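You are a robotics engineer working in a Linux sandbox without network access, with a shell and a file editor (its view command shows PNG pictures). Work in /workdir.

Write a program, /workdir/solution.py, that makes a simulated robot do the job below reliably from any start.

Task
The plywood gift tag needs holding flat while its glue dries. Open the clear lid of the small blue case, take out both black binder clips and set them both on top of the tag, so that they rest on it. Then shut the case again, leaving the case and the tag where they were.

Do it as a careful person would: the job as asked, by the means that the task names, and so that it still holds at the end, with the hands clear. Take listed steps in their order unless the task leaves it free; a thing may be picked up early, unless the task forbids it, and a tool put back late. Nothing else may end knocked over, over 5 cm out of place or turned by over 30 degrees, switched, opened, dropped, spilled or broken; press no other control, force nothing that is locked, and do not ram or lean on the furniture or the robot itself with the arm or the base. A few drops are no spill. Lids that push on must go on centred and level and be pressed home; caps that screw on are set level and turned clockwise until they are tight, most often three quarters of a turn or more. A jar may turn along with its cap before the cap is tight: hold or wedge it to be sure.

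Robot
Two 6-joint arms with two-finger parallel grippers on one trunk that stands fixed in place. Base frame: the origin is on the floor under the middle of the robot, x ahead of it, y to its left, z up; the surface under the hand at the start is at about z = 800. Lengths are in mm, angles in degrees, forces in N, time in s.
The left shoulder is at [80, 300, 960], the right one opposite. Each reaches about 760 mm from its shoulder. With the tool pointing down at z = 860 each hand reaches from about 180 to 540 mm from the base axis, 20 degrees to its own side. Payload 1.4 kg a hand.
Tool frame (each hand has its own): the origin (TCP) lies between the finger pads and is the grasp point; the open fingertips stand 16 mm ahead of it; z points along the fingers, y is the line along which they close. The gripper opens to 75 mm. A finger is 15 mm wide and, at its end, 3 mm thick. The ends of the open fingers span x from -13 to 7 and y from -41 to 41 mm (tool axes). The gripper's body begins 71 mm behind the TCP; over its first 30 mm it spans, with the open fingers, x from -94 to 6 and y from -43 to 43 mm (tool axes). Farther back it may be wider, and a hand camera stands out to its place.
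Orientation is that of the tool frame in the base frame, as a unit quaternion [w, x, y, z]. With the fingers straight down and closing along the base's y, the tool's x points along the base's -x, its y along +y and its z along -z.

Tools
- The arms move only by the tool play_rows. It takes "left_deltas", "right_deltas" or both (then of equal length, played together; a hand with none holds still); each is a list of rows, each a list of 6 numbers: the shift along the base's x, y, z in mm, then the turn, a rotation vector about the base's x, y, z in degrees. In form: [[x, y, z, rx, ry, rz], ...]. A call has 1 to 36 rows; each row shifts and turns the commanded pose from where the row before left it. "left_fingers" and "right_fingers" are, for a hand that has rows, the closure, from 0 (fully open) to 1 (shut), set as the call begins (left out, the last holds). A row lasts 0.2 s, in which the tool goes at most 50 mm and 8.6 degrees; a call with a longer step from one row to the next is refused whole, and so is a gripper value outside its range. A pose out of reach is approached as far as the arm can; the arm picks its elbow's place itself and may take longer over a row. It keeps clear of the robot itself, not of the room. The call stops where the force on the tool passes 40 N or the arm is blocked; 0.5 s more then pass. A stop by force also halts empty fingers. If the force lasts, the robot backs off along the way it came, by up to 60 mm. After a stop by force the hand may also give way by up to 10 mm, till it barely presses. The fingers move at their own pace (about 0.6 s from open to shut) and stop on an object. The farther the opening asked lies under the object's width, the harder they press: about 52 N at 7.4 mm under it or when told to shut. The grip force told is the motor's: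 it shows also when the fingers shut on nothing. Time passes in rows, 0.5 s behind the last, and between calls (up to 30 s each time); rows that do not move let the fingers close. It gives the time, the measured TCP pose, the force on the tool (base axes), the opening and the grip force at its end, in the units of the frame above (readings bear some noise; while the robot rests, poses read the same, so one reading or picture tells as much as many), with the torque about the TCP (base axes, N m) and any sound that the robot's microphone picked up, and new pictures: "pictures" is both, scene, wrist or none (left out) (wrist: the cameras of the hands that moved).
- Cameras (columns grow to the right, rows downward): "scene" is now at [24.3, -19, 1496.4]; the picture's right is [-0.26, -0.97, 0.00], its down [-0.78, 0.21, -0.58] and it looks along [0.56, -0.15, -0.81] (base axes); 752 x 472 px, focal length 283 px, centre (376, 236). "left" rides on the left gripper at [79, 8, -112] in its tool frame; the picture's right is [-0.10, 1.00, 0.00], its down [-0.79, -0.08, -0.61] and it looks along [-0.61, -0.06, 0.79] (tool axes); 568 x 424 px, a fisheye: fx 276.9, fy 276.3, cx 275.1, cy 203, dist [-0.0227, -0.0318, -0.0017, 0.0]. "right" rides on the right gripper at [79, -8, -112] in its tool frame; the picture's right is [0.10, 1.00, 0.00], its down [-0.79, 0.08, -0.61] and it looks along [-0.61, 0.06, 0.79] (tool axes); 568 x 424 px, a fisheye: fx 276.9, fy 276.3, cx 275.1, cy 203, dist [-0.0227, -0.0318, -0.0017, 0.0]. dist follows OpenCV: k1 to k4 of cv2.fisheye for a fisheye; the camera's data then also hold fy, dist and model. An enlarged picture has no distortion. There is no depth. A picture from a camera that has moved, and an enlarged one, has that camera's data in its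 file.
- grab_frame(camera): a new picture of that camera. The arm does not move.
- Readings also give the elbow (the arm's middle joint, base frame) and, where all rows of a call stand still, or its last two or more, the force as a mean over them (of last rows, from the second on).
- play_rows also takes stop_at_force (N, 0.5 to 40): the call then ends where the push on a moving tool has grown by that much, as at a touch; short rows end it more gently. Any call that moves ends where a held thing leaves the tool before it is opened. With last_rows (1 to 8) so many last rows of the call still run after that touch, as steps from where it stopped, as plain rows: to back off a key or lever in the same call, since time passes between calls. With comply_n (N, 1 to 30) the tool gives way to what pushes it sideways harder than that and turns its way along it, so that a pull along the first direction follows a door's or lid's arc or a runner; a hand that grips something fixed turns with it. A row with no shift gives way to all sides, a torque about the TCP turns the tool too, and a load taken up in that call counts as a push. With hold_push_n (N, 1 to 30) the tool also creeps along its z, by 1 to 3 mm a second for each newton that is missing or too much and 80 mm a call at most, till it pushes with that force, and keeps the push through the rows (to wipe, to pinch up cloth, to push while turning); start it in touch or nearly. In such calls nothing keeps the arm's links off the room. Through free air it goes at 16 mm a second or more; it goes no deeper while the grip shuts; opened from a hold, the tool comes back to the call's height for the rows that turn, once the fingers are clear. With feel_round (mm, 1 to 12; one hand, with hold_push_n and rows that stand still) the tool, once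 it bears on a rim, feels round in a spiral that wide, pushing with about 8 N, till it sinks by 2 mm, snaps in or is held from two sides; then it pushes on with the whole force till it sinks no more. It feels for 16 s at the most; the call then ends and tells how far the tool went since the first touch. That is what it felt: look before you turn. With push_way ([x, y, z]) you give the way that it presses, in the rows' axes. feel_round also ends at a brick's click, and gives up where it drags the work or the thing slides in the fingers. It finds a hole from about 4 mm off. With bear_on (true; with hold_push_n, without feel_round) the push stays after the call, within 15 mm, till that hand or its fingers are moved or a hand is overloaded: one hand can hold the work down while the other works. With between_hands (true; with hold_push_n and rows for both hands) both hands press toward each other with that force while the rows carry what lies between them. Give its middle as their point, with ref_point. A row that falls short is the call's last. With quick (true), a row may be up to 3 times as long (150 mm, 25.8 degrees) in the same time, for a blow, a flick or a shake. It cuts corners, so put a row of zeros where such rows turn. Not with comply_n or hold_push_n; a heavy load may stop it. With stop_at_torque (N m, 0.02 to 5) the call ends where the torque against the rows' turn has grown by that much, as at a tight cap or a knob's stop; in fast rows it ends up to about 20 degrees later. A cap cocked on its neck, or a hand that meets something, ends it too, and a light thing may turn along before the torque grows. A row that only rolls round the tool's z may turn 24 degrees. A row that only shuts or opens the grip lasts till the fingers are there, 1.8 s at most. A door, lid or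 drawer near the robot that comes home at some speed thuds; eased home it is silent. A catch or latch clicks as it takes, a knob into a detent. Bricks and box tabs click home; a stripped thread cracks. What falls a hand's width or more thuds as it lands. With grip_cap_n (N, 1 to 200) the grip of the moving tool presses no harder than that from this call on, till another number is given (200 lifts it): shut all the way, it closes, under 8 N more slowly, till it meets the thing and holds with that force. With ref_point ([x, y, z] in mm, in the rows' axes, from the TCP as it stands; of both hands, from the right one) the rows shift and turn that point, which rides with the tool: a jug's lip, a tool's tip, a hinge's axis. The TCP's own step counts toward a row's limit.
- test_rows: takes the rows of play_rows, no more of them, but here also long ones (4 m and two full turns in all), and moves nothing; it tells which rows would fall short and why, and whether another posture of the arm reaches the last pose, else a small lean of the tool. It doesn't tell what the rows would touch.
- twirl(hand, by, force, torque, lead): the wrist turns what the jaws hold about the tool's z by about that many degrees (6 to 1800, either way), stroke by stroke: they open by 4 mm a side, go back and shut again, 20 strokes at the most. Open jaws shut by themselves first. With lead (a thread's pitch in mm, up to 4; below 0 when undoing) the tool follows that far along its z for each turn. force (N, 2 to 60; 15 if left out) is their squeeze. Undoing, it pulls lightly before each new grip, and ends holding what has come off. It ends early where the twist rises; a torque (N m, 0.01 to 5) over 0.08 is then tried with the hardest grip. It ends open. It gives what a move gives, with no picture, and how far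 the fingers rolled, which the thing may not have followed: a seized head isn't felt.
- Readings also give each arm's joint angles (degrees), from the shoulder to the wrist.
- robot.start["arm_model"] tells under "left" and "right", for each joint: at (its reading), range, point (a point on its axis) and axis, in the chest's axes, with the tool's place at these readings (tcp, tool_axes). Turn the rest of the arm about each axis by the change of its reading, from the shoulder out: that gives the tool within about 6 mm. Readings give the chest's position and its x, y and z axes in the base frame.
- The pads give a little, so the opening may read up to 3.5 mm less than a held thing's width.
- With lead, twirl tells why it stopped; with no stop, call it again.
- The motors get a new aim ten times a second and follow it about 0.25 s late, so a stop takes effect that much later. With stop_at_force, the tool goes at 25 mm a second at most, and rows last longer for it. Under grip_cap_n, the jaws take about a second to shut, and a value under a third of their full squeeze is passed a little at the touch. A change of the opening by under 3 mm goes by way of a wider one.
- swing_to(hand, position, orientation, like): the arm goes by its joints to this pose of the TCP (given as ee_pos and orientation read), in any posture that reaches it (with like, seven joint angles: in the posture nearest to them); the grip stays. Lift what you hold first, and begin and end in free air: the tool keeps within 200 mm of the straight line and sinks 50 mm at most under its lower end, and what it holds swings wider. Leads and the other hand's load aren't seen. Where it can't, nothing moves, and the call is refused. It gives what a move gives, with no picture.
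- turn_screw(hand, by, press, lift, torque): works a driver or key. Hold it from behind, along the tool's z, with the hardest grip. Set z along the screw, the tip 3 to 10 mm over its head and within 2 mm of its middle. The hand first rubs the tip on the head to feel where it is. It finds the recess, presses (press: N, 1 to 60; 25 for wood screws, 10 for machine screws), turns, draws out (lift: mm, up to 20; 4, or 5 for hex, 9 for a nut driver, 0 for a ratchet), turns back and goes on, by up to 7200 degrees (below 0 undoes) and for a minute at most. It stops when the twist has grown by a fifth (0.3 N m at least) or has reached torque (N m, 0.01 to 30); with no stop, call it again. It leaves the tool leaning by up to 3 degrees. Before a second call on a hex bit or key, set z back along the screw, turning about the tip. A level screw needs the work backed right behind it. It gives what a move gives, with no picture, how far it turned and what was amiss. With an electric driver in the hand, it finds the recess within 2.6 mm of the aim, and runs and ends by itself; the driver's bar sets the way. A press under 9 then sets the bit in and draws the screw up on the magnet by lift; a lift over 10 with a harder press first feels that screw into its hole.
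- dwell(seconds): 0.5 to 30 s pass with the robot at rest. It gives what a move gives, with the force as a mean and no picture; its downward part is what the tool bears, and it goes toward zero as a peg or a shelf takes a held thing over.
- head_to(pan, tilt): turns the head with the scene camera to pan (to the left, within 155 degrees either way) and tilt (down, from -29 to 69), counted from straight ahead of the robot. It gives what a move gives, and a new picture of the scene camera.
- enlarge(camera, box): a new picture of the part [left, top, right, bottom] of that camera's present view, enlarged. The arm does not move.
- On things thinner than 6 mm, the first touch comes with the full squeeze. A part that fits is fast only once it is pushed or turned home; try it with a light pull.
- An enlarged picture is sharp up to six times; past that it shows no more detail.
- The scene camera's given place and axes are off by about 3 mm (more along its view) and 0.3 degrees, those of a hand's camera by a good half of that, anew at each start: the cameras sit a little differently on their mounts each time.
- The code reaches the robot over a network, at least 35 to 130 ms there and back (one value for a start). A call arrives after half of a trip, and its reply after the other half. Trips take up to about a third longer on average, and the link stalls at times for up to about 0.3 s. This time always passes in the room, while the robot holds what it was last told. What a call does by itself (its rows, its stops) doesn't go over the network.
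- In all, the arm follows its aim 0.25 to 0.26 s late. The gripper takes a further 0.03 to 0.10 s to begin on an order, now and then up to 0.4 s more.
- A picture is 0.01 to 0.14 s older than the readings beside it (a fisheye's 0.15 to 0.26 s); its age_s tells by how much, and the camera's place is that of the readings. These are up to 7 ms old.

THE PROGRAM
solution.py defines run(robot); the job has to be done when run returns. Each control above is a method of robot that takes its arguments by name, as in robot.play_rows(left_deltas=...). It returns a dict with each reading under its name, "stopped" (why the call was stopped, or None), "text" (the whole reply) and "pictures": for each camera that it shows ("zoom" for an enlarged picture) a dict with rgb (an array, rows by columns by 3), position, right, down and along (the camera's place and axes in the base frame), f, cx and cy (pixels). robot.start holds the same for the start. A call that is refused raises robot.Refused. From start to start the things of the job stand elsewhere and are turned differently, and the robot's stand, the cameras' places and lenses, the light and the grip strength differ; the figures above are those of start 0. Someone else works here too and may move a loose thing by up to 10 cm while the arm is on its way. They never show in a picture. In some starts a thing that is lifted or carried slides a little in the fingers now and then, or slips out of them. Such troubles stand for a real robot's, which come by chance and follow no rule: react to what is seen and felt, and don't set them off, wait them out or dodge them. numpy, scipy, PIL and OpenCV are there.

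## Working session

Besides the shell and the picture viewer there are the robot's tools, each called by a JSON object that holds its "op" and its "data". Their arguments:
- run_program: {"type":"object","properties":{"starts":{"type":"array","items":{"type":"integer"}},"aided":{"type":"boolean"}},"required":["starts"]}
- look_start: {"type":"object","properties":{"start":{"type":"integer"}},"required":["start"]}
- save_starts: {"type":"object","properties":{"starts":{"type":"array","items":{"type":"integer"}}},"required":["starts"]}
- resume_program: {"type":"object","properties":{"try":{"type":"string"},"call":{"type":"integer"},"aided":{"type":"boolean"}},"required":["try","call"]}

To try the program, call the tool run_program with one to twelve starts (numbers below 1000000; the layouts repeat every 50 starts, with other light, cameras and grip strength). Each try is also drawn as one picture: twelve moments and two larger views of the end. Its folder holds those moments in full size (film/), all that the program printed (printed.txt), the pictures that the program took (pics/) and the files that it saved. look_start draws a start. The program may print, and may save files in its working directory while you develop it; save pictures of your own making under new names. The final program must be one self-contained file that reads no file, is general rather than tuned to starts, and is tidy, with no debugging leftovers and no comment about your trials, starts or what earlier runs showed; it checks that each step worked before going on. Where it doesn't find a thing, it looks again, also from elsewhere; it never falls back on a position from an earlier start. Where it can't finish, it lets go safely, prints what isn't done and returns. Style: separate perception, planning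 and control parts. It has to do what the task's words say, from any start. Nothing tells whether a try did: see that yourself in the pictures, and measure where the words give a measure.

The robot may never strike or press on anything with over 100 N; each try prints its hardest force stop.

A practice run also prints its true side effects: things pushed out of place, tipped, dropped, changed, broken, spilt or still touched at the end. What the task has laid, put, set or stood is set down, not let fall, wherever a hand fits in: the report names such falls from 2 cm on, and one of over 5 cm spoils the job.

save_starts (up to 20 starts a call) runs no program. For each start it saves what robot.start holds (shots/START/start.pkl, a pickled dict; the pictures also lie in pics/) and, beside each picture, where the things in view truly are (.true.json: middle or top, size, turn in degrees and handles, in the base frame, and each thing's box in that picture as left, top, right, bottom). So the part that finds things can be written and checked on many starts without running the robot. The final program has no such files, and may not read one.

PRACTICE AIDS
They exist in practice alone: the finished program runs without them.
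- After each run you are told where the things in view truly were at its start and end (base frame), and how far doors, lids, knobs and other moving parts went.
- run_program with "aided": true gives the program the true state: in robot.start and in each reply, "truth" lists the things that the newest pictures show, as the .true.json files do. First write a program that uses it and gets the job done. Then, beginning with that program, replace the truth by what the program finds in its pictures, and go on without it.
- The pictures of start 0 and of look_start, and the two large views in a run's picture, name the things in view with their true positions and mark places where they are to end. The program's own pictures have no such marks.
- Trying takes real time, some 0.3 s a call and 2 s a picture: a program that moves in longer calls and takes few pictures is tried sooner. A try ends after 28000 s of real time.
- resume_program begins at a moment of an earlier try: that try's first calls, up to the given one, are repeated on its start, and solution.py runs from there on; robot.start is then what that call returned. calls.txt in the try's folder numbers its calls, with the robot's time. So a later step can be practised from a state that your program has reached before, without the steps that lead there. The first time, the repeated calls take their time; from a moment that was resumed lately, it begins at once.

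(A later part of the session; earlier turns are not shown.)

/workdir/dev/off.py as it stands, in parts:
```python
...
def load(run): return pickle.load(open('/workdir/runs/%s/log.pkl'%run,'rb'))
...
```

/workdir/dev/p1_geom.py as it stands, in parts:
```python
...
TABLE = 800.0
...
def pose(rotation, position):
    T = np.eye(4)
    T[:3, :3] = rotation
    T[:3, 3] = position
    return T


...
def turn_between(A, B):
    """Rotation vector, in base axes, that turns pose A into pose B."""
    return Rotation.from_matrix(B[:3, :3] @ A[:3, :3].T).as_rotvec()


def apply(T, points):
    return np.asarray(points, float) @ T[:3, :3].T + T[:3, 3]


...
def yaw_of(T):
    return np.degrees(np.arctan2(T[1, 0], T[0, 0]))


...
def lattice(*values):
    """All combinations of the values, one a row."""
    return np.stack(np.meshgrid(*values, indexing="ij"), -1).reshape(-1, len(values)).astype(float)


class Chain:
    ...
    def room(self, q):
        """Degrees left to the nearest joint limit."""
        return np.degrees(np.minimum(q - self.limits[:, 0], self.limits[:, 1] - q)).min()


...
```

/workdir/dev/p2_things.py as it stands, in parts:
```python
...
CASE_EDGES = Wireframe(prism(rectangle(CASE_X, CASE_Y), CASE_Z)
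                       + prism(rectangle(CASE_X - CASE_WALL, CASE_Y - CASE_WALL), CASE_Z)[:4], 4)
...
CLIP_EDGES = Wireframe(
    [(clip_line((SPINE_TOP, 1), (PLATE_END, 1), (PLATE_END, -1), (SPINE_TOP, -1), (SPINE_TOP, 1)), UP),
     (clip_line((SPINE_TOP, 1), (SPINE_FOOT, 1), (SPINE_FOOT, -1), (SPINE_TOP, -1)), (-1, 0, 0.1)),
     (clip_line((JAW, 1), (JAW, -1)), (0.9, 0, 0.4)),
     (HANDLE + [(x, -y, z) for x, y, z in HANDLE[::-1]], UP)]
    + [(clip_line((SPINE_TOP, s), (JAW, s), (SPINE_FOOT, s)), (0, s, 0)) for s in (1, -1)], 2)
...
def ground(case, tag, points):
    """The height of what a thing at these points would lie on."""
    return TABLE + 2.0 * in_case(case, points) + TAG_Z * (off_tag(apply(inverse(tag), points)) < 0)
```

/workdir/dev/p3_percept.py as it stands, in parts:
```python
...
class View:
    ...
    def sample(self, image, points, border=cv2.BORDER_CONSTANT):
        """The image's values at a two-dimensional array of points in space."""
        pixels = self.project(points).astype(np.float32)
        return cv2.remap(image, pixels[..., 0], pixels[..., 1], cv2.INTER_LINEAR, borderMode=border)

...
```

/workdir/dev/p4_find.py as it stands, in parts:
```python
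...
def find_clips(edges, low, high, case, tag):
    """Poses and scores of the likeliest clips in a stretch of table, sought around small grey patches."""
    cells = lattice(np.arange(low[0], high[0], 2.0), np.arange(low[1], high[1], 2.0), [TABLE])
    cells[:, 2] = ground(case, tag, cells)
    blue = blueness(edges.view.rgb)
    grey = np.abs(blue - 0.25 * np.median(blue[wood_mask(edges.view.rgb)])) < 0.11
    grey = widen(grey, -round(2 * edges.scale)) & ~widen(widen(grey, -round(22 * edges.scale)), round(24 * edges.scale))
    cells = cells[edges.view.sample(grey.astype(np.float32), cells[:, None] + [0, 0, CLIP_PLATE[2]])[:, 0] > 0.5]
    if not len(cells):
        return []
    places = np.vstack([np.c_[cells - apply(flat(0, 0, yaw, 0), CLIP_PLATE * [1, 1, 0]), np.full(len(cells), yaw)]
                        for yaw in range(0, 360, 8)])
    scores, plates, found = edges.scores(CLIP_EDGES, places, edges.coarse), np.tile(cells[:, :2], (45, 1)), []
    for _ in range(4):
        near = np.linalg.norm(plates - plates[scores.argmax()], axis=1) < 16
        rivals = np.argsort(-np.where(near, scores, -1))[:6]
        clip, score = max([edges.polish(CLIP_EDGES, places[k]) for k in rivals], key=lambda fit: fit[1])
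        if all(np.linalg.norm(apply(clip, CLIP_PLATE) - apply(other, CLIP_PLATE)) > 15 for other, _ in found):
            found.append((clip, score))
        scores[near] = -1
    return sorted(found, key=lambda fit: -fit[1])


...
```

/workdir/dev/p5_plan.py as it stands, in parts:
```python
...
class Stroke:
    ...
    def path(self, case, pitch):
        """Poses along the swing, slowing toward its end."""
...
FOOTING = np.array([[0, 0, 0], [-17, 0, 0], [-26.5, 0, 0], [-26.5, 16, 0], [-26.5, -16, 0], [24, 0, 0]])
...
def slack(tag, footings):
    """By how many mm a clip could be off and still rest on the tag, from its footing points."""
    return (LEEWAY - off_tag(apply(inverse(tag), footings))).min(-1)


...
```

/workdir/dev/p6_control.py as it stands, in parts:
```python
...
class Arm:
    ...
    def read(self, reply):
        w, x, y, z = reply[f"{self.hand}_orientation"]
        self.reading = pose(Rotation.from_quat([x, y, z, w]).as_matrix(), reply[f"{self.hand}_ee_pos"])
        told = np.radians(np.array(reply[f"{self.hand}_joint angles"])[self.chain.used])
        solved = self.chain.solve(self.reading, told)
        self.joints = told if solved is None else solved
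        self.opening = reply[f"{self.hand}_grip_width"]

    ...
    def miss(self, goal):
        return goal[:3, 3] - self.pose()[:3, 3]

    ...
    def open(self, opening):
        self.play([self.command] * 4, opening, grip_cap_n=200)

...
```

```bash
cd /workdir; cat dev/p5_plan.py
```

```text
# ---------------------------------------------------------------- planning: keeping clear
# A block is a frame, half its size in x and y, and the height of its top; it reaches all the way down.

STEP, HOVER = 14.0, 32.0
PICK_OPENING, RELEASE_OPENING, LID_OPENING = 41.0, 38.0, 48.0
TABLE_BLOCK = (np.eye(4), (2000, 2000), TABLE + TAG_Z)


def clip_blocks(clip):
    return [(clip @ flat(-16.3, 0, 0, 0), (10.7, 16), clip[2, 3] + 17),
            (clip @ flat(-3.5, 0, 0, 0), (2.5, 10), clip[2, 3] + 8),
            (clip @ flat(12, 0, 0, 0), (13, 6.8), clip[2, 3] + 8)]


def blocks_of(scene):
    case, wall, rim = scene.case, CASE_WALL / 2, TABLE + CASE_Z
    blocks = [(case @ flat(s * (CASE_X - wall), 0, 0, 0), (wall, CASE_Y), rim) for s in (1, -1)]
    blocks += [(case @ flat(0, s * (CASE_Y - wall), 0, 0), (CASE_X, wall), rim) for s in (1, -1)]
    slope = np.radians(scene.lid)
    for radius in np.arange(5, TAB_END, 10):
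        x, y, z = lid_point(case, scene.lid, radius)
        half = (5 * abs(np.cos(slope)) + 1, CASE_Y if radius < LID_LENGTH else TAB_WIDTH / 2)
        blocks.append((flat(x, y, yaw_of(case)), half, z + 5 * np.sin(slope) + 1))
    return blocks + [block for clip in scene.clips for block in clip_blocks(clip)]


def clearance(points, blocks):
    """The least distance of a set of points, or of each of several sets, from the blocks."""
    least = np.full(points.shape[:-2], 1e3)
    for frame, half, top in blocks:
        gaps = np.concatenate([np.abs(apply(inverse(frame), points)[..., :2]) - half, points[..., 2:] - top], -1)
        distances = np.linalg.norm(np.maximum(gaps, 0), axis=-1) + np.minimum(gaps.max(-1), 0)
        least = np.minimum(least, distances.min(-1))
    return least


def raised(T, height):
    return shifted(T, [0, 0, height])


def reaches(model, poses, room=5):
    joints = None
    for T in poses:
        joints = model.joints_for(T, joints, room)
        if joints is None:
            return False
    return True


def route(model, start, goal, body, blocks, margin):
    """Poses from start to goal, as the joints would go, lifted just enough to keep the body clear; or None."""
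    first, last = model.joints_for(start, room=0), model.joints_for(goal)
    if first is None or last is None:
        return None
    length = max(np.linalg.norm(goal[:3, 3] - start[:3, 3]), 160 * np.linalg.norm(turn_between(start, goal)))
    shares, heights = np.linspace(0, 1, int(length / STEP) + 2), np.arange(0, 160, 3.0)
    poses = [model.pose_at(first + share * (last - first)) for share in shares]
    poses = [raised(T, start[2, 3] + share * (goal[2, 3] - start[2, 3]) - T[2, 3]) for T, share in zip(poses, shares)]
    lifts = np.array([next((h for h in heights if clearance(apply(raised(T, h), body), blocks) >= margin), heights[-1])
                      for T in poses])
    apart = np.maximum(np.abs(np.subtract.outer(*[np.arange(len(poses))] * 2)) - 1, 0)
    poses = [raised(T, lift) for T, lift in zip(poses, (lifts - 0.6 * STEP * apart).max(1))]
    path = straight(start, poses[0], 7) + poses[1:] + straight(poses[-1], goal, 7)
    return path if reaches(model, path, 2) else None


def straight(start, goal, pace):
    """Poses on the straight way to the goal, at most pace mm apart, easing off at the end."""
    length = max(np.linalg.norm(goal[:3, 3] - start[:3, 3]), 220 * np.linalg.norm(turn_between(start, goal)))
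    left, step, path = 0.0, min(pace, 1.5), []
    while not path or left < length:
        path.append(blend(start, goal, 1 - left / max(length, 1e-6)))
        left, step = left + step, min(pace, 2.2 * step)
    return path[::-1]


# ---------------------------------------------------------------- planning: the lid
# Below its resting range the lid falls shut, so there the tab is pinched. Above, a pinch would drag the light
# case along, so there the open fingers push or draw the lid's edge.

LID_SHUT, LID_RESTS, LID_PINCHED, LID_OPEN = 5.0, 72.0, 79.0, 105.0


@dataclass
class Stroke:
    """A swing of the lid between two angles, by a point of the hand that keeps a distance from the hinge."""

    first: float
    last: float
    point: tuple
    radius: float
    pitches: tuple
    pinch: bool = False

    def pose(self, case, angle, pitch):
        if self.pinch:
            pitch = 30 + (pitch - 30) * np.clip(angle / LID_RESTS, 0, 1)
        return tool_pose(lid_point(case, angle, self.radius), yaw_of(case), pitch, self.point)

    def path(self, case, pitch):
        """Poses along the swing, slowing toward its end."""
        way, left, angles = np.sign(self.last - self.first), 0.0, []
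        while left < abs(self.last - self.first):
            angles.append(self.last - way * left)
            left += min(3, 0.4 + (0.08 if self.last < LID_SHUT else 0.6) * left)
        return [self.pose(case, angle, pitch) for angle in [self.first, *angles[::-1]]]


def pinch_stroke(first, last):
    return Stroke(first, last, (0, 0, 12.5), TAB_END + 0.3, (30, 35, 40, 45, 50, 55), True)


def opening_stroke(lid):
    if lid < LID_SHUT:
        return pinch_stroke(0, LID_RESTS)
    return Stroke(lid - 15, LID_OPEN, (-5.5, 0, 16), LID_LENGTH - 11, (45, 50, 55, 60, 65))


def closing_stroke(lid):
    if lid < LID_PINCHED:
        return pinch_stroke(lid, 0.5)
    return Stroke(lid + 12, LID_RESTS, (6, 0, 2), LID_LENGTH, (20, 25, 30, 35, 40, 45, 50, 55))


def lookout(case):
    """Where a hand's camera sees the case well, clear of the lid at any angle."""
    return tool_pose(apply(case, [-62, 0, 70]), yaw_of(case), 30, TIP)


def plan_stroke(models, case, stroke):
    """The hand, and the pitch, for a stroke."""
    for room in (7, 3):
        for hand, model in models.items():
            for pitch in stroke.pitches:
                path = stroke.path(case, pitch)
                if reaches(model, [lookout(case), raised(path[0], HOVER + 15), *path, raised(path[-1], HOVER)], room):
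                    return hand, pitch
    raise Trouble("no hand reaches the lid")


# ---------------------------------------------------------------- planning: the clips

# Points of a clip, and how far outside the tag's outline each may lie while the clip rests on the tag.
FOOTING = np.array([[0, 0, 0], [-17, 0, 0], [-26.5, 0, 0], [-26.5, 16, 0], [-26.5, -16, 0], [24, 0, 0]])
LEEWAY = np.array([-6, -4, 4, 9, 9, 13])
# Where the second clip can lie from the first, with room for the fingers between.
NEIGHBOURS = [(x, side * y, 0) for x, y in ((0, 46), (-10, 46), (-20, 46), (-36, 29), (-42, 28)) for side in (1, -1)]
ROOMY = 5.0


@dataclass
class Grip:
    """A way to hold a clip across its width: the hand's pitch, and its heading from that of the handles."""

    hand: str
    pitch: float
    heading: float

    def tool(self, clip):
        tip = apply(clip, [-17.5, 0, 2.5 + 6 * np.sin(np.radians(self.pitch))])
        return tool_pose(tip, yaw_of(clip) + self.heading, self.pitch, TIP)

    def held(self):
        """The clip's pose in the tool frame."""
        return inverse(self.tool(np.eye(4)))

    def body(self, opening):
        return np.vstack([hand_points(opening), apply(self.held(), CLIP_UNDERSIDE)])


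GRIPS = [Grip(hand, pitch, heading)
         for heading in (0, 180) for pitch in (20, 25, 15, 30, 10, 35, 5, 0) for hand in ("left", "right")]


def slack(tag, footings):
    """By how many mm a clip could be off and still rest on the tag, from its footing points."""
    return (LEEWAY - off_tag(apply(inverse(tag), footings))).min(-1)


def rests_on(tag, clip):
    return slack(tag, apply(clip, FOOTING)) > 0


def slots(scene):
    """Places on the tag for the next clip, best first: a score, its pose, and that of a clip still to follow."""
    tag, found = scene.tag, []
    taken = [block for clip in scene.clips if rests_on(tag, clip) for block in clip_blocks(clip)]
    spots = apply(tag, lattice(np.arange(-37.5, 38, 1.5), np.arange(-19.5, 20, 1.5), [TAG_Z]))
    body = np.vstack([apply(Grip("", 20, heading).tool(np.eye(4)), hand_points(RELEASE_OPENING)) for heading in (0, 180)]
                     + [CLIP_UNDERSIDE])
    body = body[body[:, 2] < 20]
    for yaw in yaw_of(tag) + np.arange(0, 360, 10):
        turned = flat(0, 0, yaw, 0)
        scores = slack(tag, spots[:, None] + apply(turned, FOOTING))
        near, scores = spots[scores > 0], scores[scores > 0]
        if taken:
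            options = [(np.minimum(scores, clearance(near[:, None] + apply(turned, body), taken)), None)]
        else:
            options = [(np.minimum(scores, slack(tag, near[:, None] + apply(turned, FOOTING + step))), step)
                       for step in NEIGHBOURS]
        for values, step in options:
            if values.max() > 1:
                slot = shifted(turned, near[values.argmax()])
                found.append((values.max(), slot, None if step is None else shifted(slot, apply(turned, step))))
    return sorted(found, key=lambda entry: -entry[0])


class ClipPlanner:
    """Finds how to bring one clip to the tag: at once, or by way of a place on the table for a better grip."""

    def __init__(self, models, scene):
        """The scene holds the other clip only."""
        self.models, self.scene, self.blocks = models, scene, blocks_of(scene)
        self.slots = slots(scene)

    def room(self, grip, clip, opening=PICK_OPENING):
        """The hand's clearance when it holds a clip lying there; far below zero where it does not reach."""
        tool = grip.tool(clip)
        if not reaches(self.models[grip.hand], [tool, raised(tool, HOVER + 10)], 7):
            return -1e3
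        return clearance(apply(tool, hand_points(opening)), self.blocks)

    def carry(self, grip, start, place):
        """A low way for the held clip from a pose of the tool to above a place; or None."""
        path = route(self.models[grip.hand], start, raised(grip.tool(place), 24), grip.body(CLIP_WIDTH),
                     self.blocks + [TABLE_BLOCK], 8)
        return path if path and max((T @ grip.held())[2, 3] for T in path) < TABLE + 45 else None

    def slot_for(self, grip, least, start=None):
        """The best place on the tag for this grip, if one scores at least so much."""
        for score, slot, following in self.slots:
            if score < least:
                break
            if (all(self.room(grip, place, RELEASE_OPENING) > min(score, 3) - 1 for place in (slot, following)
                    if place is not None) and (start is None or self.carry(grip, start, slot))):
                return slot
        return None

    def relay(self, clip, picks, placers, bare):
        """A grip and a bare place on the table from which one of the placers can take the clip on."""
        spots = [spot for spot in bare if clearance(spot[None], self.blocks) > 45
                 and off_tag(apply(inverse(self.scene.tag), spot)) > 45 and np.linalg.norm(spot - clip[:3, 3]) > 30]
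        spots.sort(key=lambda spot: sum(np.linalg.norm(spot - thing[:3, 3]) ** 2 for thing in (clip, self.scene.tag)))
        for spot in spots[:60]:
            for yaw in (0, -20, 20, -45, 45, -70, 70):
                place = flat(*spot[:2], yaw)
                if any(self.room(grip, place) > 10 for grip in placers[:4]):
                    for grip in picks[:4]:
                        if self.room(grip, place) > 10 and self.carry(grip, grip.tool(clip), place):
                            return grip, place
        return None

    def plan(self, clip, bare):
        """The grip on the clip, and where to set it down."""
        rooms = [self.room(grip, clip) for grip in GRIPS]
        picks = [grip for grip, room in zip(GRIPS, rooms) if room > max(min(max(rooms), 4.5) - 1, -3)]
        if not picks:
            raise Trouble("no hand can take hold of a clip where it lies")
        best = self.slots[0][0] if self.slots else 0
        for least in (min(best - 0.5, ROOMY + 1), ROOMY - 1.5, 1):
            for grip in picks:
                slot = self.slot_for(grip, least, grip.tool(clip))
                if slot is not None:
                    return grip, slot
            if least < ROOMY:
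                placers = [grip for grip in GRIPS if self.slot_for(grip, least) is not None]
                way = placers and self.relay(clip, picks, placers, bare)
                if way:
                    return way
        raise Trouble("no hand can bring a clip to the tag")
```

```bash
cd /workdir; cat dev/p6_control.py; cat dev/dbg.py dev/off.py
```

```text
# ---------------------------------------------------------------- control: one arm


class Arm:
    """Moves a hand to true poses, allowing for the friction in its joints."""

    LAG = np.radians([0.2, 0.62, 0.35, 0.27, 0.27, 0.28])
    LEVER = np.array([500, 500, 400, 240, 200, 60.0])

    def __init__(self, robot, hand):
        self.robot, self.hand = robot, hand
        self.chain = Chain(robot.start, hand)
        self.model = TrueChain(self.chain)
        self.read(robot.start)
        self.command, self.way, self.droop = self.joints, np.zeros(6), np.zeros(6)

    def read(self, reply):
        w, x, y, z = reply[f"{self.hand}_orientation"]
        self.reading = pose(Rotation.from_quat([x, y, z, w]).as_matrix(), reply[f"{self.hand}_ee_pos"])
        told = np.radians(np.array(reply[f"{self.hand}_joint angles"])[self.chain.used])
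        solved = self.chain.solve(self.reading, told)
        self.joints = told if solved is None else solved
        self.opening = reply[f"{self.hand}_grip_width"]

    def pose(self):
        return self.model.pose_at(self.joints)

    def miss(self, goal):
        return goal[:3, 3] - self.pose()[:3, 3]

    def play(self, commands, opening=None, **options):
        """Plays one row for each set of joint angles."""
        poses = [self.chain.forward(self.command)]
        for joints in commands:
            A, B = poses[-1], self.chain.forward(joints)
            parts = 1 + int(max(np.linalg.norm(B[:3, 3] - A[:3, 3]) / 48, np.linalg.norm(turn_between(A, B)) / 0.145))
            poses += [blend(A, B, (k + 1) / parts) for k in range(parts)]
        rows = [np.r_[B[:3, 3] - A[:3, 3], np.degrees(turn_between(A, B))].tolist() for A, B in zip(poses, poses[1:])]
        if opening is not None:
            options[f"{self.hand}_fingers"] = float(np.clip(1 - opening / FULL_OPENING, 0, 1))
        for first in range(0, len(rows), 36):
            reply = self.robot.play_rows(**{f"{self.hand}_deltas": rows[first:first + 36]}, **options)
            self.read(reply)
            if reply["stopped"]:
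                self.command, self.way, self.droop = self.joints, np.zeros(6), np.zeros(6)
                raise Trouble(f"the {self.hand} hand was stopped ({reply['stopped']})")
        self.command = commands[-1]

    def follow(self, path, **options):
        """Goes through true poses, one a row, with each joint's command ahead by what its friction holds back."""
        joints = mark = self.joints
        way, commands = self.way, []
        for goal in path:
            joints = self.model.joints_for(goal, joints, 0)
            if joints is None:
                raise Trouble(f"the {self.hand} hand cannot reach {goal[:3, 3].round()}")
            moved = np.abs(joints - mark) * self.LEVER > 0.25
            way, mark = np.where(moved, np.sign(joints - mark), way), np.where(moved, joints, mark)
            commands.append(joints + self.droop + self.LAG * way)
        self.way = way
        self.play(commands, **options)
        miss = np.clip(self.miss(path[-1]), -2, 2)
        self.droop = 0.9 * self.droop + 0.25 * np.linalg.pinv(self.chain.levers(self.joints), 0.1) @ miss

    def move(self, goal, pace, **options):
        self.follow(straight(self.pose(), goal, pace), **options)

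    def settle(self, goal, tolerance=1.4):
        """Closes what is left of the way, with joints that need not reverse if it can."""
        for _ in range(4):
            miss = self.miss(goal)
            if np.linalg.norm(miss) < tolerance:
                break
            way = np.where(self.way == 0, 1, self.way)
            J = self.chain.levers(self.joints) * way
            costs = np.diag([60.0] * 6 + [140.0] * 6)
            onward, back = nnls(np.vstack([np.hstack([J, -J]), costs]), np.r_[miss, np.zeros(12)])[0].reshape(2, 6)
            reverse = back * self.LEVER > 0.7
            command = self.command + way * (0.8 * onward - reverse * (0.8 * back + 1.5 * self.LAG))
            command = self.joints + self.droop + np.clip(command - self.joints - self.droop, -0.035, 0.035)
            self.way = np.where(reverse, -way, way)
            self.play([self.command + share * (command - self.command) for share in (0.5, 0.85, 1)])

    def lower(self, goal):
        """Comes down to a pose that should be free."""
        self.move(goal, 5, stop_at_force=25)
        if np.linalg.norm(self.miss(goal)) > 7:
            raise Trouble(f"the {self.hand} hand met something on its way down")
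        self.settle(goal)

    def open(self, opening):
        self.play([self.command] * 4, opening, grip_cap_n=200)

    def clasp(self, width, force):
        """Shuts the fingers on a thing of that width."""
        self.play([self.command] * 8, 0, grip_cap_n=force)
        self.check_hold(width)

    def check_hold(self, width):
        if not width - 4 < self.opening < width + 2.5:
            raise Trouble(f"the {self.hand} hand does not hold what it should")


# ---------------------------------------------------------------- control: the job


class Job:
    """Looks, does the next thing that the scene calls for, and looks again, till all is done."""

    PARKS = ((360, 380, 900), (290, 400, 900), (330, 450, 920))
    ROUNDS = 24

    def __init__(self, robot):
        self.robot, self.eyes = robot, Eyes(robot)
        self.arms = {hand: Arm(robot, hand) for hand in ("left", "right")}
        self.models = {hand: arm.model for hand, arm in self.arms.items()}
        self.scene, self.outlook, self.haunts = None, 0, []

    def prepare(self):
        first = {hand: arm.joints for hand, arm in self.arms.items()}
        for hand, arm in self.arms.items():
            self.eyes.calibrate(hand, arm.reading, arm.opening)
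            self.park(arm)
        self.eyes.survey(self.outlook)
        for hand, model in self.models.items():
            _, tool = self.eyes.locate(hand, model.pose_at(first[hand]), self.robot.start["pictures"][hand])
            if tool is not None:
                model.learn(first[hand], tool)

    def travel(self, arm, goal, opening=None):
        """Takes an empty hand over the things to a pose."""
        blocks = [TABLE_BLOCK] + (blocks_of(self.scene) if self.scene else [])
        path = route(arm.model, arm.pose(), goal, hand_points(max(arm.opening, opening or 0)), blocks, 12)
        if path is None:
            raise Trouble(f"the {arm.hand} hand finds no way to {goal[:3, 3].round()}")
        arm.follow(path, opening=opening)

    def park(self, arm):
        x, y, z = self.PARKS[self.outlook % len(self.PARKS)]
        goal = tool_pose((x, y if arm.hand == "left" else -y, z), 0, 0)
        if np.linalg.norm(arm.miss(goal)) > 25:
            self.travel(arm, goal)

    def let_go(self, arm, opening):
        """Opens the fingers and lifts them clear."""
        arm.open(opening)
        arm.move(raised(arm.pose(), HOVER), 7)

    def look(self):
        """Brings the scene up to date, with the hands out of the way; from elsewhere if something is missing."""
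        for attempt in range(len(self.PARKS)):
            if attempt:
                self.outlook += 1
            for arm in self.arms.values():
                self.park(arm)
            if attempt:
                self.eyes.survey(self.outlook)
            scene = self.eyes.look(self.scene, self.haunts)
            if scene and (len(scene.clips) == 2 or scene.lid < LID_OPEN - 10):
                self.scene, self.haunts = scene, []
                return
        raise Lost("the case, the tag or a clip is not to be seen")

    def sight(self, arm):
        """Sets the hand's pose right by its camera, and gives that camera's view."""
        view, tool = self.eyes.locate(arm.hand, arm.pose())
        if tool is not None:
            arm.model.learn(arm.joints, tool)
        return view

    def confirm(self, arm, name, frame, guess, least):
        """A thing's pose by the hand's camera, if it is still where it was."""
        edges = self.eyes.past_fingers(arm.hand, self.sight(arm), arm.opening, guess[:3, 3])
        found, score = edges.fit(frame, guess, 6)
        if score < least:
            raise Trouble(f"the {name} is not where it was")
        return found

    def swing_lid(self, stroke):
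        hand, pitch = plan_stroke(self.models, self.scene.case, stroke)
        arm = self.arms[hand]
        self.travel(arm, lookout(self.scene.case), LID_OPENING)
        case = self.scene.case = self.confirm(arm, "case", CASE_EDGES, self.scene.case, Eyes.CASE_SCORE)
        path = stroke.path(case, pitch)
        self.travel(arm, raised(path[0], HOVER))
        self.sight(arm)
        arm.lower(path[0])
        if stroke.pinch:
            arm.clasp(TAB_WIDTH, 3)
        arm.follow(path[1:])
        if stroke.pinch:
            arm.settle(path[-1], 3.5)
        self.scene.lid = stroke.last
        self.let_go(arm, LID_OPENING)

    def move_clip(self, clip):
        scene = self.scene
        rest = replace(scene, clips=[other for other in scene.clips if other is not clip])
        planner = ClipPlanner(self.models, rest)
        grip, place = planner.plan(clip, bare_spots(self.eyes.view))
        arm = self.arms[grip.hand]
        self.travel(arm, raised(grip.tool(clip), HOVER + 10), PICK_OPENING)
        clip = self.confirm(arm, "clip", CLIP_EDGES, clip, Eyes.CLIP_SCORE - 0.14)
        arm.lower(grip.tool(clip))
        arm.clasp(CLIP_WIDTH, 40)
        self.haunts = [place]
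        place = self.deliver(arm, grip, planner, place)
        goal = grip.tool(place)
        arm.lower(raised(goal, 5))
        arm.move(goal, 2, stop_at_force=25)
        scene.clips = rest.clips + [place]
        self.let_go(arm, RELEASE_OPENING)

    def deliver(self, arm, grip, planner, place):
        """Carries the held clip to above its place; gives the place as it lies by the hand's camera."""
        for _ in range(3):
            path = planner.carry(grip, arm.pose(), place)
            if path is None:
                raise Trouble("no low way leads to the clip's place")
            arm.follow(path)
            arm.check_hold(CLIP_WIDTH)
            view, tag = self.sight(arm), planner.scene.tag
            if not rests_on(tag, place):
                break
            edges = self.eyes.past_fingers(arm.hand, view, arm.opening, tag[:3, 3], grip.held())
            found, score = edges.fit(TAG_EDGES, tag, 6)
            if score > Eyes.TAG_SCORE - 0.1:
                return found @ inverse(tag) @ place
            guess, _ = spot_tag(view, tag[:2, 3] - 120, tag[:2, 3] + 120)
            found, score = (None, 0) if guess is None else fit_tag(edges, guess)
            if score < Eyes.TAG_SCORE:
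                break
            self.scene.tag = found
            planner = ClipPlanner(self.models, replace(planner.scene, tag=found))
            slot = planner.slot_for(grip, 2, arm.pose())
            if slot is None:
                break
            place = slot
        return place

    def withdraw(self):
        """After a mishap: sets down what a hand still holds, and lifts the hands clear."""
        for arm in self.arms.values():
            if abs(arm.pose()[1, 3]) < 330:
                self.let_go(arm, max(arm.opening, PICK_OPENING))

    def next_step(self):
        """Does the next thing; tells whether there was any."""
        scene = self.scene
        loose = [clip for clip in scene.clips if not rests_on(scene.tag, clip)]
        outside = [clip for clip in loose if not in_case(scene.case, clip[:3, 3])]
        if len(scene.clips) == 2 and not loose:
            if scene.lid < LID_SHUT:
                return False
            self.swing_lid(closing_stroke(scene.lid))
        elif outside:
            self.move_clip(outside[0])
        elif scene.lid < LID_OPEN - 10:
            self.swing_lid(opening_stroke(scene.lid))
        else:
            self.move_clip(min(loose, key=lambda clip: np.linalg.norm(clip[:3, 3] - scene.tag[:3, 3])))
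        return True

    def do(self):
        self.prepare()
        for _ in range(self.ROUNDS):
            self.look()
            try:
                if not self.next_step():
                    return
            except Trouble as trouble:
                print("Trying again:", trouble)
                self.withdraw()


def run(robot):
    Job(robot).do()
import pickle,time as _time
def say(*a):
    with open('say.txt','a') as f: print(*[np.round(x,1) if isinstance(x,(np.ndarray,float)) else x for x in a],file=f)
class Spy:
    def __init__(s,robot):
        s.r=robot; s.start=robot.start; s.Refused=robot.Refused; s.log=[('start',{},robot.start)]
    def __getattr__(s,n):
        def f(**k):
            r=getattr(s.r,n)(**k); s.log.append((n,k,r))
            if r.get('stopped'): say('  #%d STOP'%(len(s.log)-1),r['stopped'])
            for l in r['text'].split('\n'):
                if 'sound' in l or 'heard' in l: say('  #%d'%(len(s.log)-1),l)
            return r
        return f
    def dump(s): pickle.dump(s.log,open('log.pkl','wb'))
np.set_printoptions(precision=1,suppress=True,linewidth=200)
# offline helpers
for f in ('p1_geom','p2_things','p3_percept','p4_find','p5_plan'): exec(open('/workdir/dev/'+f+'.py').read())
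import pickle,sys,glob,json,time
np.set_printoptions(precision=1,suppress=True,linewidth=200)
def load(run): return pickle.load(open('/workdir/runs/%s/log.pkl'%run,'rb'))
def reading(r,h):
    w,x,y,z=r[h+'_orientation']; return pose(Rotation.from_quat([x,y,z,w]).as_matrix(),r[h+'_ee_pos'])
def draw(im,v,pts,col=(0,255,0),S=1,closed=False):
    p=((v.project(pts)+0.5)*S-0.5)*16; cv2.polylines(im,[p.astype(np.int32)],closed,col,1,cv2.LINE_AA,shift=4)
def bgr(v,S=1,gamma=1): return cv2.resize((255*(v.rgb[...,::-1]/255)**gamma).astype(np.uint8),None,fx=S,fy=S,interpolation=cv2.INTER_CUBIC)
def grid(ims,cols):
    H=max(i.shape[0] for i in ims); W=max(i.shape[1] for i in ims)
    ims=[np.pad(i,((0,H-i.shape[0]),(0,W-i.shape[1]),(0,0))) for i in ims]
    while len(ims)%cols: ims.append(ims[0]*0)
    cv2.imwrite('/workdir/m.png',np.vstack([np.hstack(ims[i:i+cols]) for i in range(0,len(ims),cols)]))

def wire(im,v,fr,T,col=(0,255,0),S=1):
    P=apply(T,fr.points); vis=((v.pose[:3,3]-P)*(fr.normals@T[:3,:3].T)).sum(1)>0
    for p in v.project(P[vis]): cv2.circle(im,tuple((((p+.5)*S-.5)*16).astype(int)),10,col,-1,cv2.LINE_AA,4)
```

```bash
cd /workdir; cat > dev/dbg2.py <<'EOF'

# ---- development wrapper
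import pickle, time as _time, traceback
np.set_printoptions(precision=1,suppress=True,linewidth=200)
def say(*a):
    with open('say.txt','a') as f: print(*[np.round(x,2 if isinstance(x,float) else 1) if isinstance(x,(np.ndarray,float,np.floating)) else x for x in a],file=f)
class Spy:
    def __init__(s,robot):
        s.r=robot; s.start=robot.start; s.Refused=robot.Refused; s.log=[('start',{},robot.start)]; s.notes=[]; s.t=0
    def __getattr__(s,n):
        def f(**k):
            r=getattr(s.r,n)(**k); s.log.append((n,k,r)); s.t=r.get('time',s.t)
            if r.get('stopped'): say('  #%d STOP'%(len(s.log)-1),r['stopped'])
            for l in r['text'].split('\n'):
                if 'sound' in l or 'heard' in l: say('  #%d'%(len(s.log)-1),l)
            return r
        return f
    def dump(s):
        pickle.dump(s.log,open('log.pkl','wb')); pickle.dump(s.notes,open('notes.pkl','wb'))
SPY=[None]
def n_(): return '#%d t%.0f'%(len(SPY[0].log)-1,SPY[0].t)
def P(T): return None if T is None else np.r_[T[:3,3],yaw_of(T)].round(1)
def S_(s): return None if s is None else 'case %s lid %.1f tag %s clips %s'%(P(s.case),s.lid,P(s.tag),[str(P(c)) for c in s.clips])
def wrap_(cls,name,before=None,after=None):
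    old=getattr(cls,name) if cls else globals()[name]
    def new(*a,**k):
        if before: before(*a,**k)
        t=_time.process_time(); r=old(*a,**k)
        if after: after(r,_time.process_time()-t,*a,**k)
        return r
    if cls: setattr(cls,name,new)
    else: globals()[name]=new
def truth_():
    for n,k,r in SPY[0].log[::-1]:
        if r.get('truth') is not None: return r['truth']
def note_(kind,**k): SPY[0].notes.append((kind,len(SPY[0].log)-1,k))
def _ex(r,t,self,*a):
    say(n_(),'examine %.1fs'%t,S_(r)); note_('examine',scene=r and vars(replace(r)),advance=self.advance)
wrap_(Eyes,'examine',after=_ex)
wrap_(None,'find_clips',after=lambda r,t,*a: say('     find_clips',[(str(P(c)),round(float(s),2)) for c,s in r]))
wrap_(None,'fit_tag',after=lambda r,t,*a: say('     fit_tag',P(r[0]),float(r[1])))
wrap_(Eyes,'survey',after=lambda r,t,self,a: say(n_(),'survey',a,'advance',self.advance))
wrap_(None,'camera_mount',after=lambda r,t,view,tool,o: say('     mount',None if r is None else r[:3,3]))
def _loc(r,t,self,view,guess):
    say('     locate n=%.0f shift'%r[1],r[0][:3,3]-guess[:3,3],np.degrees(turn_between(guess,r[0]))); note_('locate',camera=r[0],n=r[1])
wrap_(TableMap,'locate',after=_loc)
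def _fit(r,t,self,frame,guess,reach=8,turns=None):
    if reach==6:
        kind='case' if frame is CASE_EDGES else 'clip' if frame is CLIP_EDGES else 'tag'
        say('     hand fit',kind,P(guess),'->',P(r[0]),float(r[1])); note_('fit',what=kind,guess=guess,found=r[0],score=r[1],camera=self.view.pose)
wrap_(Edges,'fit',after=_fit)
wrap_(ClipPlanner,'plan',after=lambda r,t,self,clip,bare: say(n_(),'plan %.1fs'%t,r[0],'room %.1f'%self.room(r[0],clip),'to',P(r[1]),'slack %.1f'%slack(self.scene.tag,apply(r[1],FOOTING)),'bare',len(bare)))
wrap_(None,'plan_stroke',after=lambda r,t,m,c,s: say(n_(),'stroke',r,'%.0f -> %.0f'%(s.first,s.last),'pinch' if s.pinch else ''))
def _fo(r,t,self,path,**k):
    rep=SPY[0].log[-1][2]
    say('  ',n_(),'follow',self.hand,len(path),'to',P(path[-1]),'miss',self.miss(path[-1]),'rot',np.degrees(turn_between(self.pose(),path[-1])),'F',np.array(rep[self.hand+'_force']),'w',self.opening)
    note_('follow',hand=self.hand,goal=path[-1],pose=self.pose())
wrap_(Arm,'follow',after=_fo)
wrap_(Arm,'settle',after=lambda r,t,self,goal,*a: say('  ',n_(),'settled miss',self.miss(goal)))
wrap_(Arm,'check_hold',before=lambda self,w: say('  ',n_(),'hold',self.opening))
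wrap_(Job,'withdraw',before=lambda self: say(n_(),'WITHDRAW'))
_run=run
def print(*a):
    say(n_(),'PRINT',*a); __builtins__['print'](*a) if isinstance(__builtins__,dict) else __builtins__.print(*a)
def run(robot):
    SPY[0]=Spy(robot)
    try: _run(SPY[0])
    except Exception:
        say(traceback.format_exc()); print('EXC',traceback.format_exc()[-600:])
    say(n_(),'END'); SPY[0].dump()
EOF
cat > dev/b.sh <<'EOF'
#!/bin/sh
cd /workdir/dev
if [ "$1" = final ]; then cat p0_head.py p1_geom.py p2_things.py p3_percept.py p4_find.py p5_plan.py p6_control.py > ../solution.py
else cat p1_geom.py p2_things.py p3_percept.py p4_find.py p5_plan.py p6_control.py dbg2.py > ../solution.py; fi
python3 -m py_compile ../solution.py && echo built
EOF
chmod +x dev/b.sh; dev/b.sh; cat runs/011_start0/calls.txt | head -30; ls runs/011_start0
```

```text
built
1 1.2 s head_to
2 1.3 s enlarge
3 1.4 s enlarge
4 3.2 s play_rows
5 5.2 s play_rows
6 5.3 s enlarge
7 5.4 s enlarge
8 5.5 s enlarge
9 5.6 s enlarge
10 5.7 s enlarge
11 8.8 s play_rows
12 8.9 s grab_frame
13 11.5 s play_rows
14 11.6 s grab_frame
15 14.1 s play_rows
16 15.3 s play_rows
17 16.5 s play_rows
18 19.6 s play_rows
19 25.4 s play_rows
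20 25.5 s grab_frame
21 27.1 s play_rows
22 27.2 s grab_frame
23 29.0 s play_rows
24 30.3 s play_rows
25 31.5 s play_rows
26 32.7 s play_rows
27 33.9 s play_rows
28 35.0 s play_rows
29 35.1 s grab_frame
30 39.5 s play_rows
calls.txt
film
film.png
log.pkl
pics
printed.txt
say.txt
solution.py
```

{"op": "run_program", "data": {"starts": [0], "aided": true}}

```text
start 0: the program crashed; ended at 0 s after 1 calls; force stops 0; side effects: none; picture: runs/012_start0/film.png
truly, at the start (base frame, mm): clip case lid middle [434.0, 100.0, 831.0], turned to -0.0 degrees (shut 0.0, open 120.0); binder clip middle [435.0, 125.0, 811.0], turned -85.0 degrees; plywood gift tag middle [443.0, -176.0, 801.0], turned -169.0 degrees; binder clip middle [435.0, 75.0, 811.0], turned -85.0 degrees; clip case middle [435.0, 100.0, 815.0], turned -90.0 degrees; grey ink pad lid middle [579.0, -472.0, 820.0], turned 2.0 degrees; grey ink pad middle [579.0, -472.0, 814.0], turned 2.0 degrees; embosser crank middle [657.0, 325.0, 870.0], turned to 0.0 degrees (shut 0.0, open 360.0); stamps drawer middle [498.0, 365.0, 618.0], slid to 0.0 (shut 0.0, open 340.0); masking tape strip middle [692.0, -324.0, 813.0], turned -90.0 degrees; card panel middle [717.0, -216.0, 810.0], its own corners [[646.0, -163.0, 810.0], [648.0, -272.0, 810.0], [789.0, -269.0, 810.0], [787.0, -160.0, 810.0]], 100% lying open; scrap paper sheet middle [748.0, -238.0, 809.0], its own corners [[639.0, -156.0, 809.0], [640.0, -321.0, 809.0], [857.0, -320.0, 809.0], [856.0, -154.0, 809.0]], 100% lying open; stamping press middle [748.0, -240.0, 812.0], turned -90.0 degrees; background stamp middle [720.0, -463.0, 817.0], turned -89.0 degrees; glass craft mat middle [758.0, -294.0, 802.0], turned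 -90.0 degrees; stamping press lid middle [749.0, -446.0, 812.0], turned to 181.0 degrees (shut 0.0, open 181.0)
truly, at the end (base frame, mm): clip case lid middle [434.0, 100.0, 831.0], turned to -0.0 degrees (shut 0.0, open 120.0); binder clip middle [435.0, 125.0, 811.0], turned -85.0 degrees; plywood gift tag middle [443.0, -176.0, 801.0], turned -169.0 degrees; binder clip middle [435.0, 75.0, 811.0], turned -85.0 degrees; clip case middle [435.0, 100.0, 815.0], turned -90.0 degrees; grey ink pad lid middle [579.0, -472.0, 820.0], turned 2.0 degrees; grey ink pad middle [579.0, -472.0, 814.0], turned 2.0 degrees; embosser crank middle [657.0, 325.0, 870.0], turned to 0.0 degrees (shut 0.0, open 360.0); stamps drawer middle [498.0, 365.0, 618.0], slid to 0.0 (shut 0.0, open 340.0); masking tape strip middle [692.0, -324.0, 813.0], turned -90.0 degrees; card panel middle [717.0, -216.0, 810.0], its own corners [[646.0, -163.0, 810.0], [648.0, -272.0, 810.0], [789.0, -269.0, 810.0], [787.0, -160.0, 810.0]], 100% lying open; scrap paper sheet middle [748.0, -238.0, 809.0], its own corners [[639.0, -156.0, 809.0], [640.0, -321.0, 809.0], [857.0, -320.0, 809.0], [856.0, -154.0, 809.0]], 100% lying open; stamping press middle [748.0, -240.0, 812.0], turned -90.0 degrees; background stamp middle [720.0, -463.0, 817.0], turned -89.0 degrees; glass craft mat middle [758.0, -294.0, 802.0], turned -90.0 degrees; stamping press lid middle [749.0, -446.0, 812.0], turned to 181.0 degrees (shut 0.0, open 181.0)
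truly, parts that move: clip case lid turns from 0 (shut) to 120 (open) degrees: -0 at the start, -0 to -0 on the way, -0 at the end; embosser crank turns from 0 (shut) to 360 (open) degrees: 0 at the start, 0 to 0 on the way, 0 at the end; stamps drawer slides from 0 (shut) to 340 (open) mm: 0 at the start, 0 to 0 on the way, 0 at the end; stamping press lid turns from 0 (shut) to 181 (open) degrees: 181 at the start, 181 to 181 on the way, 181 at the end
Traceback (most recent call last):
  File "solution.py", line 1402, in run
    try: _run(SPY[0])
         ~~~~^^^^^^^^
  File "solution.py", line 1335, in run
    Job(robot).do()
    ~~~~~~~~~~~~~^^
  File "solution.py", line 1323, in do
    self.prepare()
    ~~~~~~~~~~~~^^
  File "solution.py", line 1180, in prepare
    self.eyes.calibrate(hand, arm.reading, arm.opening)
    ~~~~~~~~~~~~~~~~~~~^^^^^^^^^^^^^^^^^^^^^^^^^^^^^^^^
  File "solution.py", line 726, in calibrate
    mount = camera_mount(view, tool, opening)
  File "solution.py", line 1364, in new
    if after: after(r,_time.process_time()-t,*a,**k)
              ~~~~~^^^^^^^^^^^^^^^^^^^^^^^^^^^^^^^^^
  File "solution.py", line 1378, in <lambda>
    wrap_(None,'camera_mount',after=lambda r,t,view,tool,o: say('     mount',None if r is None else r[:3,3]))
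                                                            ~~~^^^^^^^^^^^^^^^^^^^^^^^^^^^^^^^^^^^^^^^^^^^^^
  File "solution.py", line 1341, in say
    with open('say.txt','a') as f: print(*[np.round(x,2 if isinstance(x,float) else 1) if isinstance(x,(np.ndarray,float,np.floating)) else x for x in a],file=f)
                                   ~~~~~^^^^^^^^^^^^^^^^^^^^^^^^^^^^^^^^^^^^^^^^^^^^^^^^^^^^^^^^^^^^^^^^^^^^^^^^^^^^^^^^^^^^^^^^^^^^^^^^^^^^^^^^^^^^^^^^^^^^^^^^^
TypeError: print() got an unexpected keyword argument 'file'

During handling of the above exception, another exception occurred:

Traceback (most recent call last):
  File "solution.py", line 1404, in run
    say(traceback.format_exc()); print('EXC',traceback.format_exc()[-600:])
    ~~~^^^^^^^^^^^^^^^^^^^^^^^^
  File "solution.py", line 1341, in say
    with open('say.txt','a') as f: print(*[np.round(x,2 if isinstance(x,float) else 1) if isinstance(x,(np.ndarray,float,np.floating)) else x for x in a],file=f)
                                   ~~~~~^^^^^^^^^^^^^^^^^^^^^^^^^^^^^^^^^^^^^^^^^^^^^^^^^^^^^^^^^^^^^^^^^^^^^^^^^^^^^^^^^^^^^^^^^^^^^^^^^^^^^^^^^^^^^^^^^^^^^^^^^
TypeError: print() got an unexpected keyword argument 'file'
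```

```bash
cd /workdir; python3 - <<'EOF'
s=open('dev/dbg2.py').read()
s=s.replace("import pickle, time as _time, traceback","import pickle, time as _time, traceback, builtins")
s=s.replace("as f: print(*[np.round","as f: builtins.print(*[np.round")
s=s.replace("__builtins__['print'](*a) if isinstance(__builtins__,dict) else __builtins__.print(*a)","builtins.print(*a)")
open('dev/dbg2.py','w').write(s)
EOF
dev/b.sh
```

```text
built
```

{"op": "run_program", "data": {"starts": [0], "aided": true}}

```text
start 0: the program ran to its end; ended at 9 s after 11 calls; force stops 0; side effects: none; picture: runs/013_start0/film.png
truly, at the start (base frame, mm): clip case lid middle [434.0, 100.0, 831.0], turned to -0.0 degrees (shut 0.0, open 120.0); binder clip middle [435.0, 125.0, 811.0], turned -85.0 degrees; plywood gift tag middle [443.0, -176.0, 801.0], turned -169.0 degrees; binder clip middle [435.0, 75.0, 811.0], turned -85.0 degrees; clip case middle [435.0, 100.0, 815.0], turned -90.0 degrees; grey ink pad lid middle [579.0, -472.0, 820.0], turned 2.0 degrees; grey ink pad middle [579.0, -472.0, 814.0], turned 2.0 degrees; embosser crank middle [657.0, 325.0, 870.0], turned to 0.0 degrees (shut 0.0, open 360.0); stamps drawer middle [498.0, 365.0, 618.0], slid to 0.0 (shut 0.0, open 340.0); masking tape strip middle [692.0, -324.0, 813.0], turned -90.0 degrees; card panel middle [717.0, -216.0, 810.0], its own corners [[646.0, -163.0, 810.0], [648.0, -272.0, 810.0], [789.0, -269.0, 810.0], [787.0, -160.0, 810.0]], 100% lying open; scrap paper sheet middle [748.0, -238.0, 809.0], its own corners [[639.0, -156.0, 809.0], [640.0, -321.0, 809.0], [857.0, -320.0, 809.0], [856.0, -154.0, 809.0]], 100% lying open; stamping press middle [748.0, -240.0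, 812.0], turned -90.0 degrees; background stamp middle [720.0, -463.0, 817.0], turned -89.0 degrees; glass craft mat middle [758.0, -294.0, 802.0], turned -90.0 degrees; stamping press lid middle [749.0, -446.0, 812.0], turned to 181.0 degrees (shut 0.0, open 181.0)
truly, at the end (base frame, mm): clip case lid middle [434.0, 100.0, 831.0], turned to -0.0 degrees (shut 0.0, open 120.0); binder clip middle [435.0, 125.0, 811.0], turned -85.0 degrees; plywood gift tag middle [443.0, -176.0, 801.0], turned -169.0 degrees; binder clip middle [435.0, 75.0, 811.0], turned -85.0 degrees; grey ink pad lid middle [579.0, -472.0, 820.0], turned 2.0 degrees; grey ink pad middle [579.0, -472.0, 814.0], turned 2.0 degrees; clip case middle [435.0, 100.0, 815.0], turned -90.0 degrees; embosser crank middle [657.0, 325.0, 870.0], turned to 0.0 degrees (shut 0.0, open 360.0); stamps drawer middle [498.0, 365.0, 618.0], slid to 0.0 (shut 0.0, open 340.0); masking tape strip middle [692.0, -324.0, 813.0], turned -90.0 degrees; background stamp middle [720.0, -463.0, 817.0], turned -89.0 degrees; card panel middle [717.0, -216.0, 810.0], its own corners [[646.0, -163.0, 810.0], [648.0, -272.0, 810.0], [789.0, -269.0, 810.0], [787.0, -160.0, 810.0]], 100% lying open; stamping press lid middle [749.0, -446.0, 812.0], turned to 181.0 degrees (shut 0.0, open 181.0); foam pad middle [749.0, -455.0, 807.0], its own corners [[636.0, -377.0, 807.0], [644.0, -543.0, 806.0], [862.0, -532.0, 807.0], [854.0, -367.0, 807.0]], 100% lying open; inks drawer middle [498.0, 365.0, 514.0], slid to 0.0 (shut 0.0, open 340.0); glass craft mat middle [758.0, -294.0, 802.0], turned -90.0 degrees
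truly, parts that move: clip case lid turns from 0 (shut) to 120 (open) degrees: -0 at the start, -0 to -0 on the way, -0 at the end; embosser crank turns from 0 (shut) to 360 (open) degrees: 0 at the start, 0 to 0 on the way, 0 at the end; stamps drawer slides from 0 (shut) to 340 (open) mm: 0 at the start, 0 to 0 on the way, 0 at the end; stamping press lid turns from 0 (shut) to 181 (open) degrees: 181 at the start, 181 to 181 on the way, 181 at the end; inks drawer slides from 0 (shut) to 340 (open) mm: 0 at the start, 0 to 0 on the way, 0 at the end
EXC :, None] + [0, 0, CLIP_PLATE[2]])[:, 0] > 0.5]
                  ~~~~~~~~~~~~~~~~~^^^^^^^^^^^^^^^^^^^^^^^^^^^^^^^^^^^^^^^^^^^^^^^^^^^^^^^^^^^^^^^^^
  File "solution.py", line 327, in sample
    return cv2.remap(image, pixels[..., 0], pixels[..., 1], cv2.INTER_LINEAR, borderMode=border)
           ~~~~~~~~~^^^^^^^^^^^^^^^^^^^^^^^^^^^^^^^^^^^^^^^^^^^^^^^^^^^^^^^^^^^^^^^^^^^^^^^^^^^^
cv2.error: OpenCV(4.12.0) /io/opencv/modules/imgproc/src/imgwarp.cpp:1713: error: (-215:Assertion failed) dst.cols < SHRT_MAX && dst.rows < SHRT_MAX && src.cols < SHRT_MAX && src.rows < SHRT_MAX in function 'remap'
```

```bash
cd /workdir; cat runs/013_start0/say.txt | head -20; python3 - <<'EOF'
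s=open('dev/p4_find.py').read()
s=s.replace("""    cells = lattice(np.arange(low[0], high[0], 2.0), np.arange(low[1], high[1], 2.0), [TABLE])
    cells[:, 2] = ground(case, tag, cells)
""","""    xs, ys = np.arange(low[0], high[0], 2.0), np.arange(low[1], high[1], 2.0)
    cells = lattice(xs, ys, [TABLE]).reshape(len(xs), len(ys), 3)
    cells[..., 2] = ground(case, tag, cells)
""")
s=s.replace("cells[edges.view.sample(grey.astype(np.float32), cells[:, None] + [0, 0, CLIP_PLATE[2]])[:, 0] > 0.5]","cells[edges.view.sample(grey.astype(np.float32), cells + [0, 0, CLIP_PLATE[2]]) > 0.5]")
open('dev/p4_find.py','w').write(s)
EOF
cat > dev/replay.py <<'EOF'
# replays a logged run through the current code, as far as the log goes (motion replies are those of the log)
import sys,pickle,os
run_=sys.argv[1]
src=''.join(open('/workdir/dev/%s.py'%f).read() for f in 'p1_geom p2_things p3_percept p4_find p5_plan p6_control dbg2'.split())
log=pickle.load(open('/workdir/runs/%s/log.pkl'%run_,'rb'))
os.makedirs('/tmp/rp',exist_ok=True); os.chdir('/tmp/rp'); open('say.txt','w')
open('all.py','w').write(src); exec(compile(src,'all.py','exec'))
class R:
    start=log[0][2]; i=0
    class Refused(Exception): pass
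    def __getattr__(s,n):
        def f(**k):
            R.i+=1
            if R.i>=len(log) or log[R.i][0]!=n: raise SystemExit('log ends/differs at %d %s %s'%(R.i,n,str(k)[:100]))
            return log[R.i][2]
        return f
try: run(R())
except SystemExit as e: builtins.print(e)
builtins.print(open('say.txt').read())
EOF
python3 dev/replay.py 013_start0; dev/b.sh
```

```text
     mount [  79.5    8.5 -112.5]
   #2 t2 follow left 9 to [ 360.  380.  900. -180.] miss [ 0.5  0.  -1. ] rot [-0.2  0.   0.3] F [3.  0.6 0.2] w 75.0
     mount [  77.7   -7.4 -109.1]
   #4 t5 follow right 9 to [ 360. -380.  900.  180.] miss [0.1 1.1 1. ] rot [ 0.1 -0.3  0.1] F [ 3.3  0.3 -0.3] w 75.0
#10 t6 survey 0 advance 3.49
     locate n=227 shift [ 4.7 -5.6  4. ] [2.1 1.7 0.2]
     locate n=269 shift [ 3.  -8.2  1.2] [ 1.1 -0.   1.3]
Traceback (most recent call last):
  File "solution.py", line 1402, in run
    try: _run(SPY[0])
         ~~~~^^^^^^^^
  File "solution.py", line 1335, in run
    Job(robot).do()
    ~~~~~~~~~~~~~^^
  File "solution.py", line 1325, in do
    self.look()
    ~~~~~~~~~^^
  File "solution.py", line 1216, in look
    scene = self.eyes.look(self.scene, self.haunts)
  File "solution.py", line 768, in look
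log ends/differs at 12 enlarge {'camera': 'scene', 'box': [305, 191, 464, 273]}
     mount [  79.5    8.5 -112.5]
   #2 t2 follow left 9 to [ 360.  380.  900. -180.] miss [ 0.5  0.  -1. ] rot [-0.2  0.   0.3] F [3.  0.6 0.2] w 75.0
     mount [  77.7   -7.4 -109.1]
   #4 t5 follow right 9 to [ 360. -380.  900.  180.] miss [0.1 1.1 1. ] rot [ 0.1 -0.3  0.1] F [ 3.3  0.3 -0.3] w 75.0
#10 t6 survey 0 advance 3.49
     locate n=227 shift [ 4.7 -5.6  4. ] [2.1 1.7 0.2]
     locate n=269 shift [ 3.  -8.2  1.2] [ 1.1 -0.   1.3]
     find_clips [('[437.4 122.6 802.    4.1]', 0.67), ('[437.6  72.2 802.    3.6]', 0.65), ('[661.3  39.2 800.  179.9]', 0.32), ('[659.   38.8 800.    0.2]', 0.29)]

built
```

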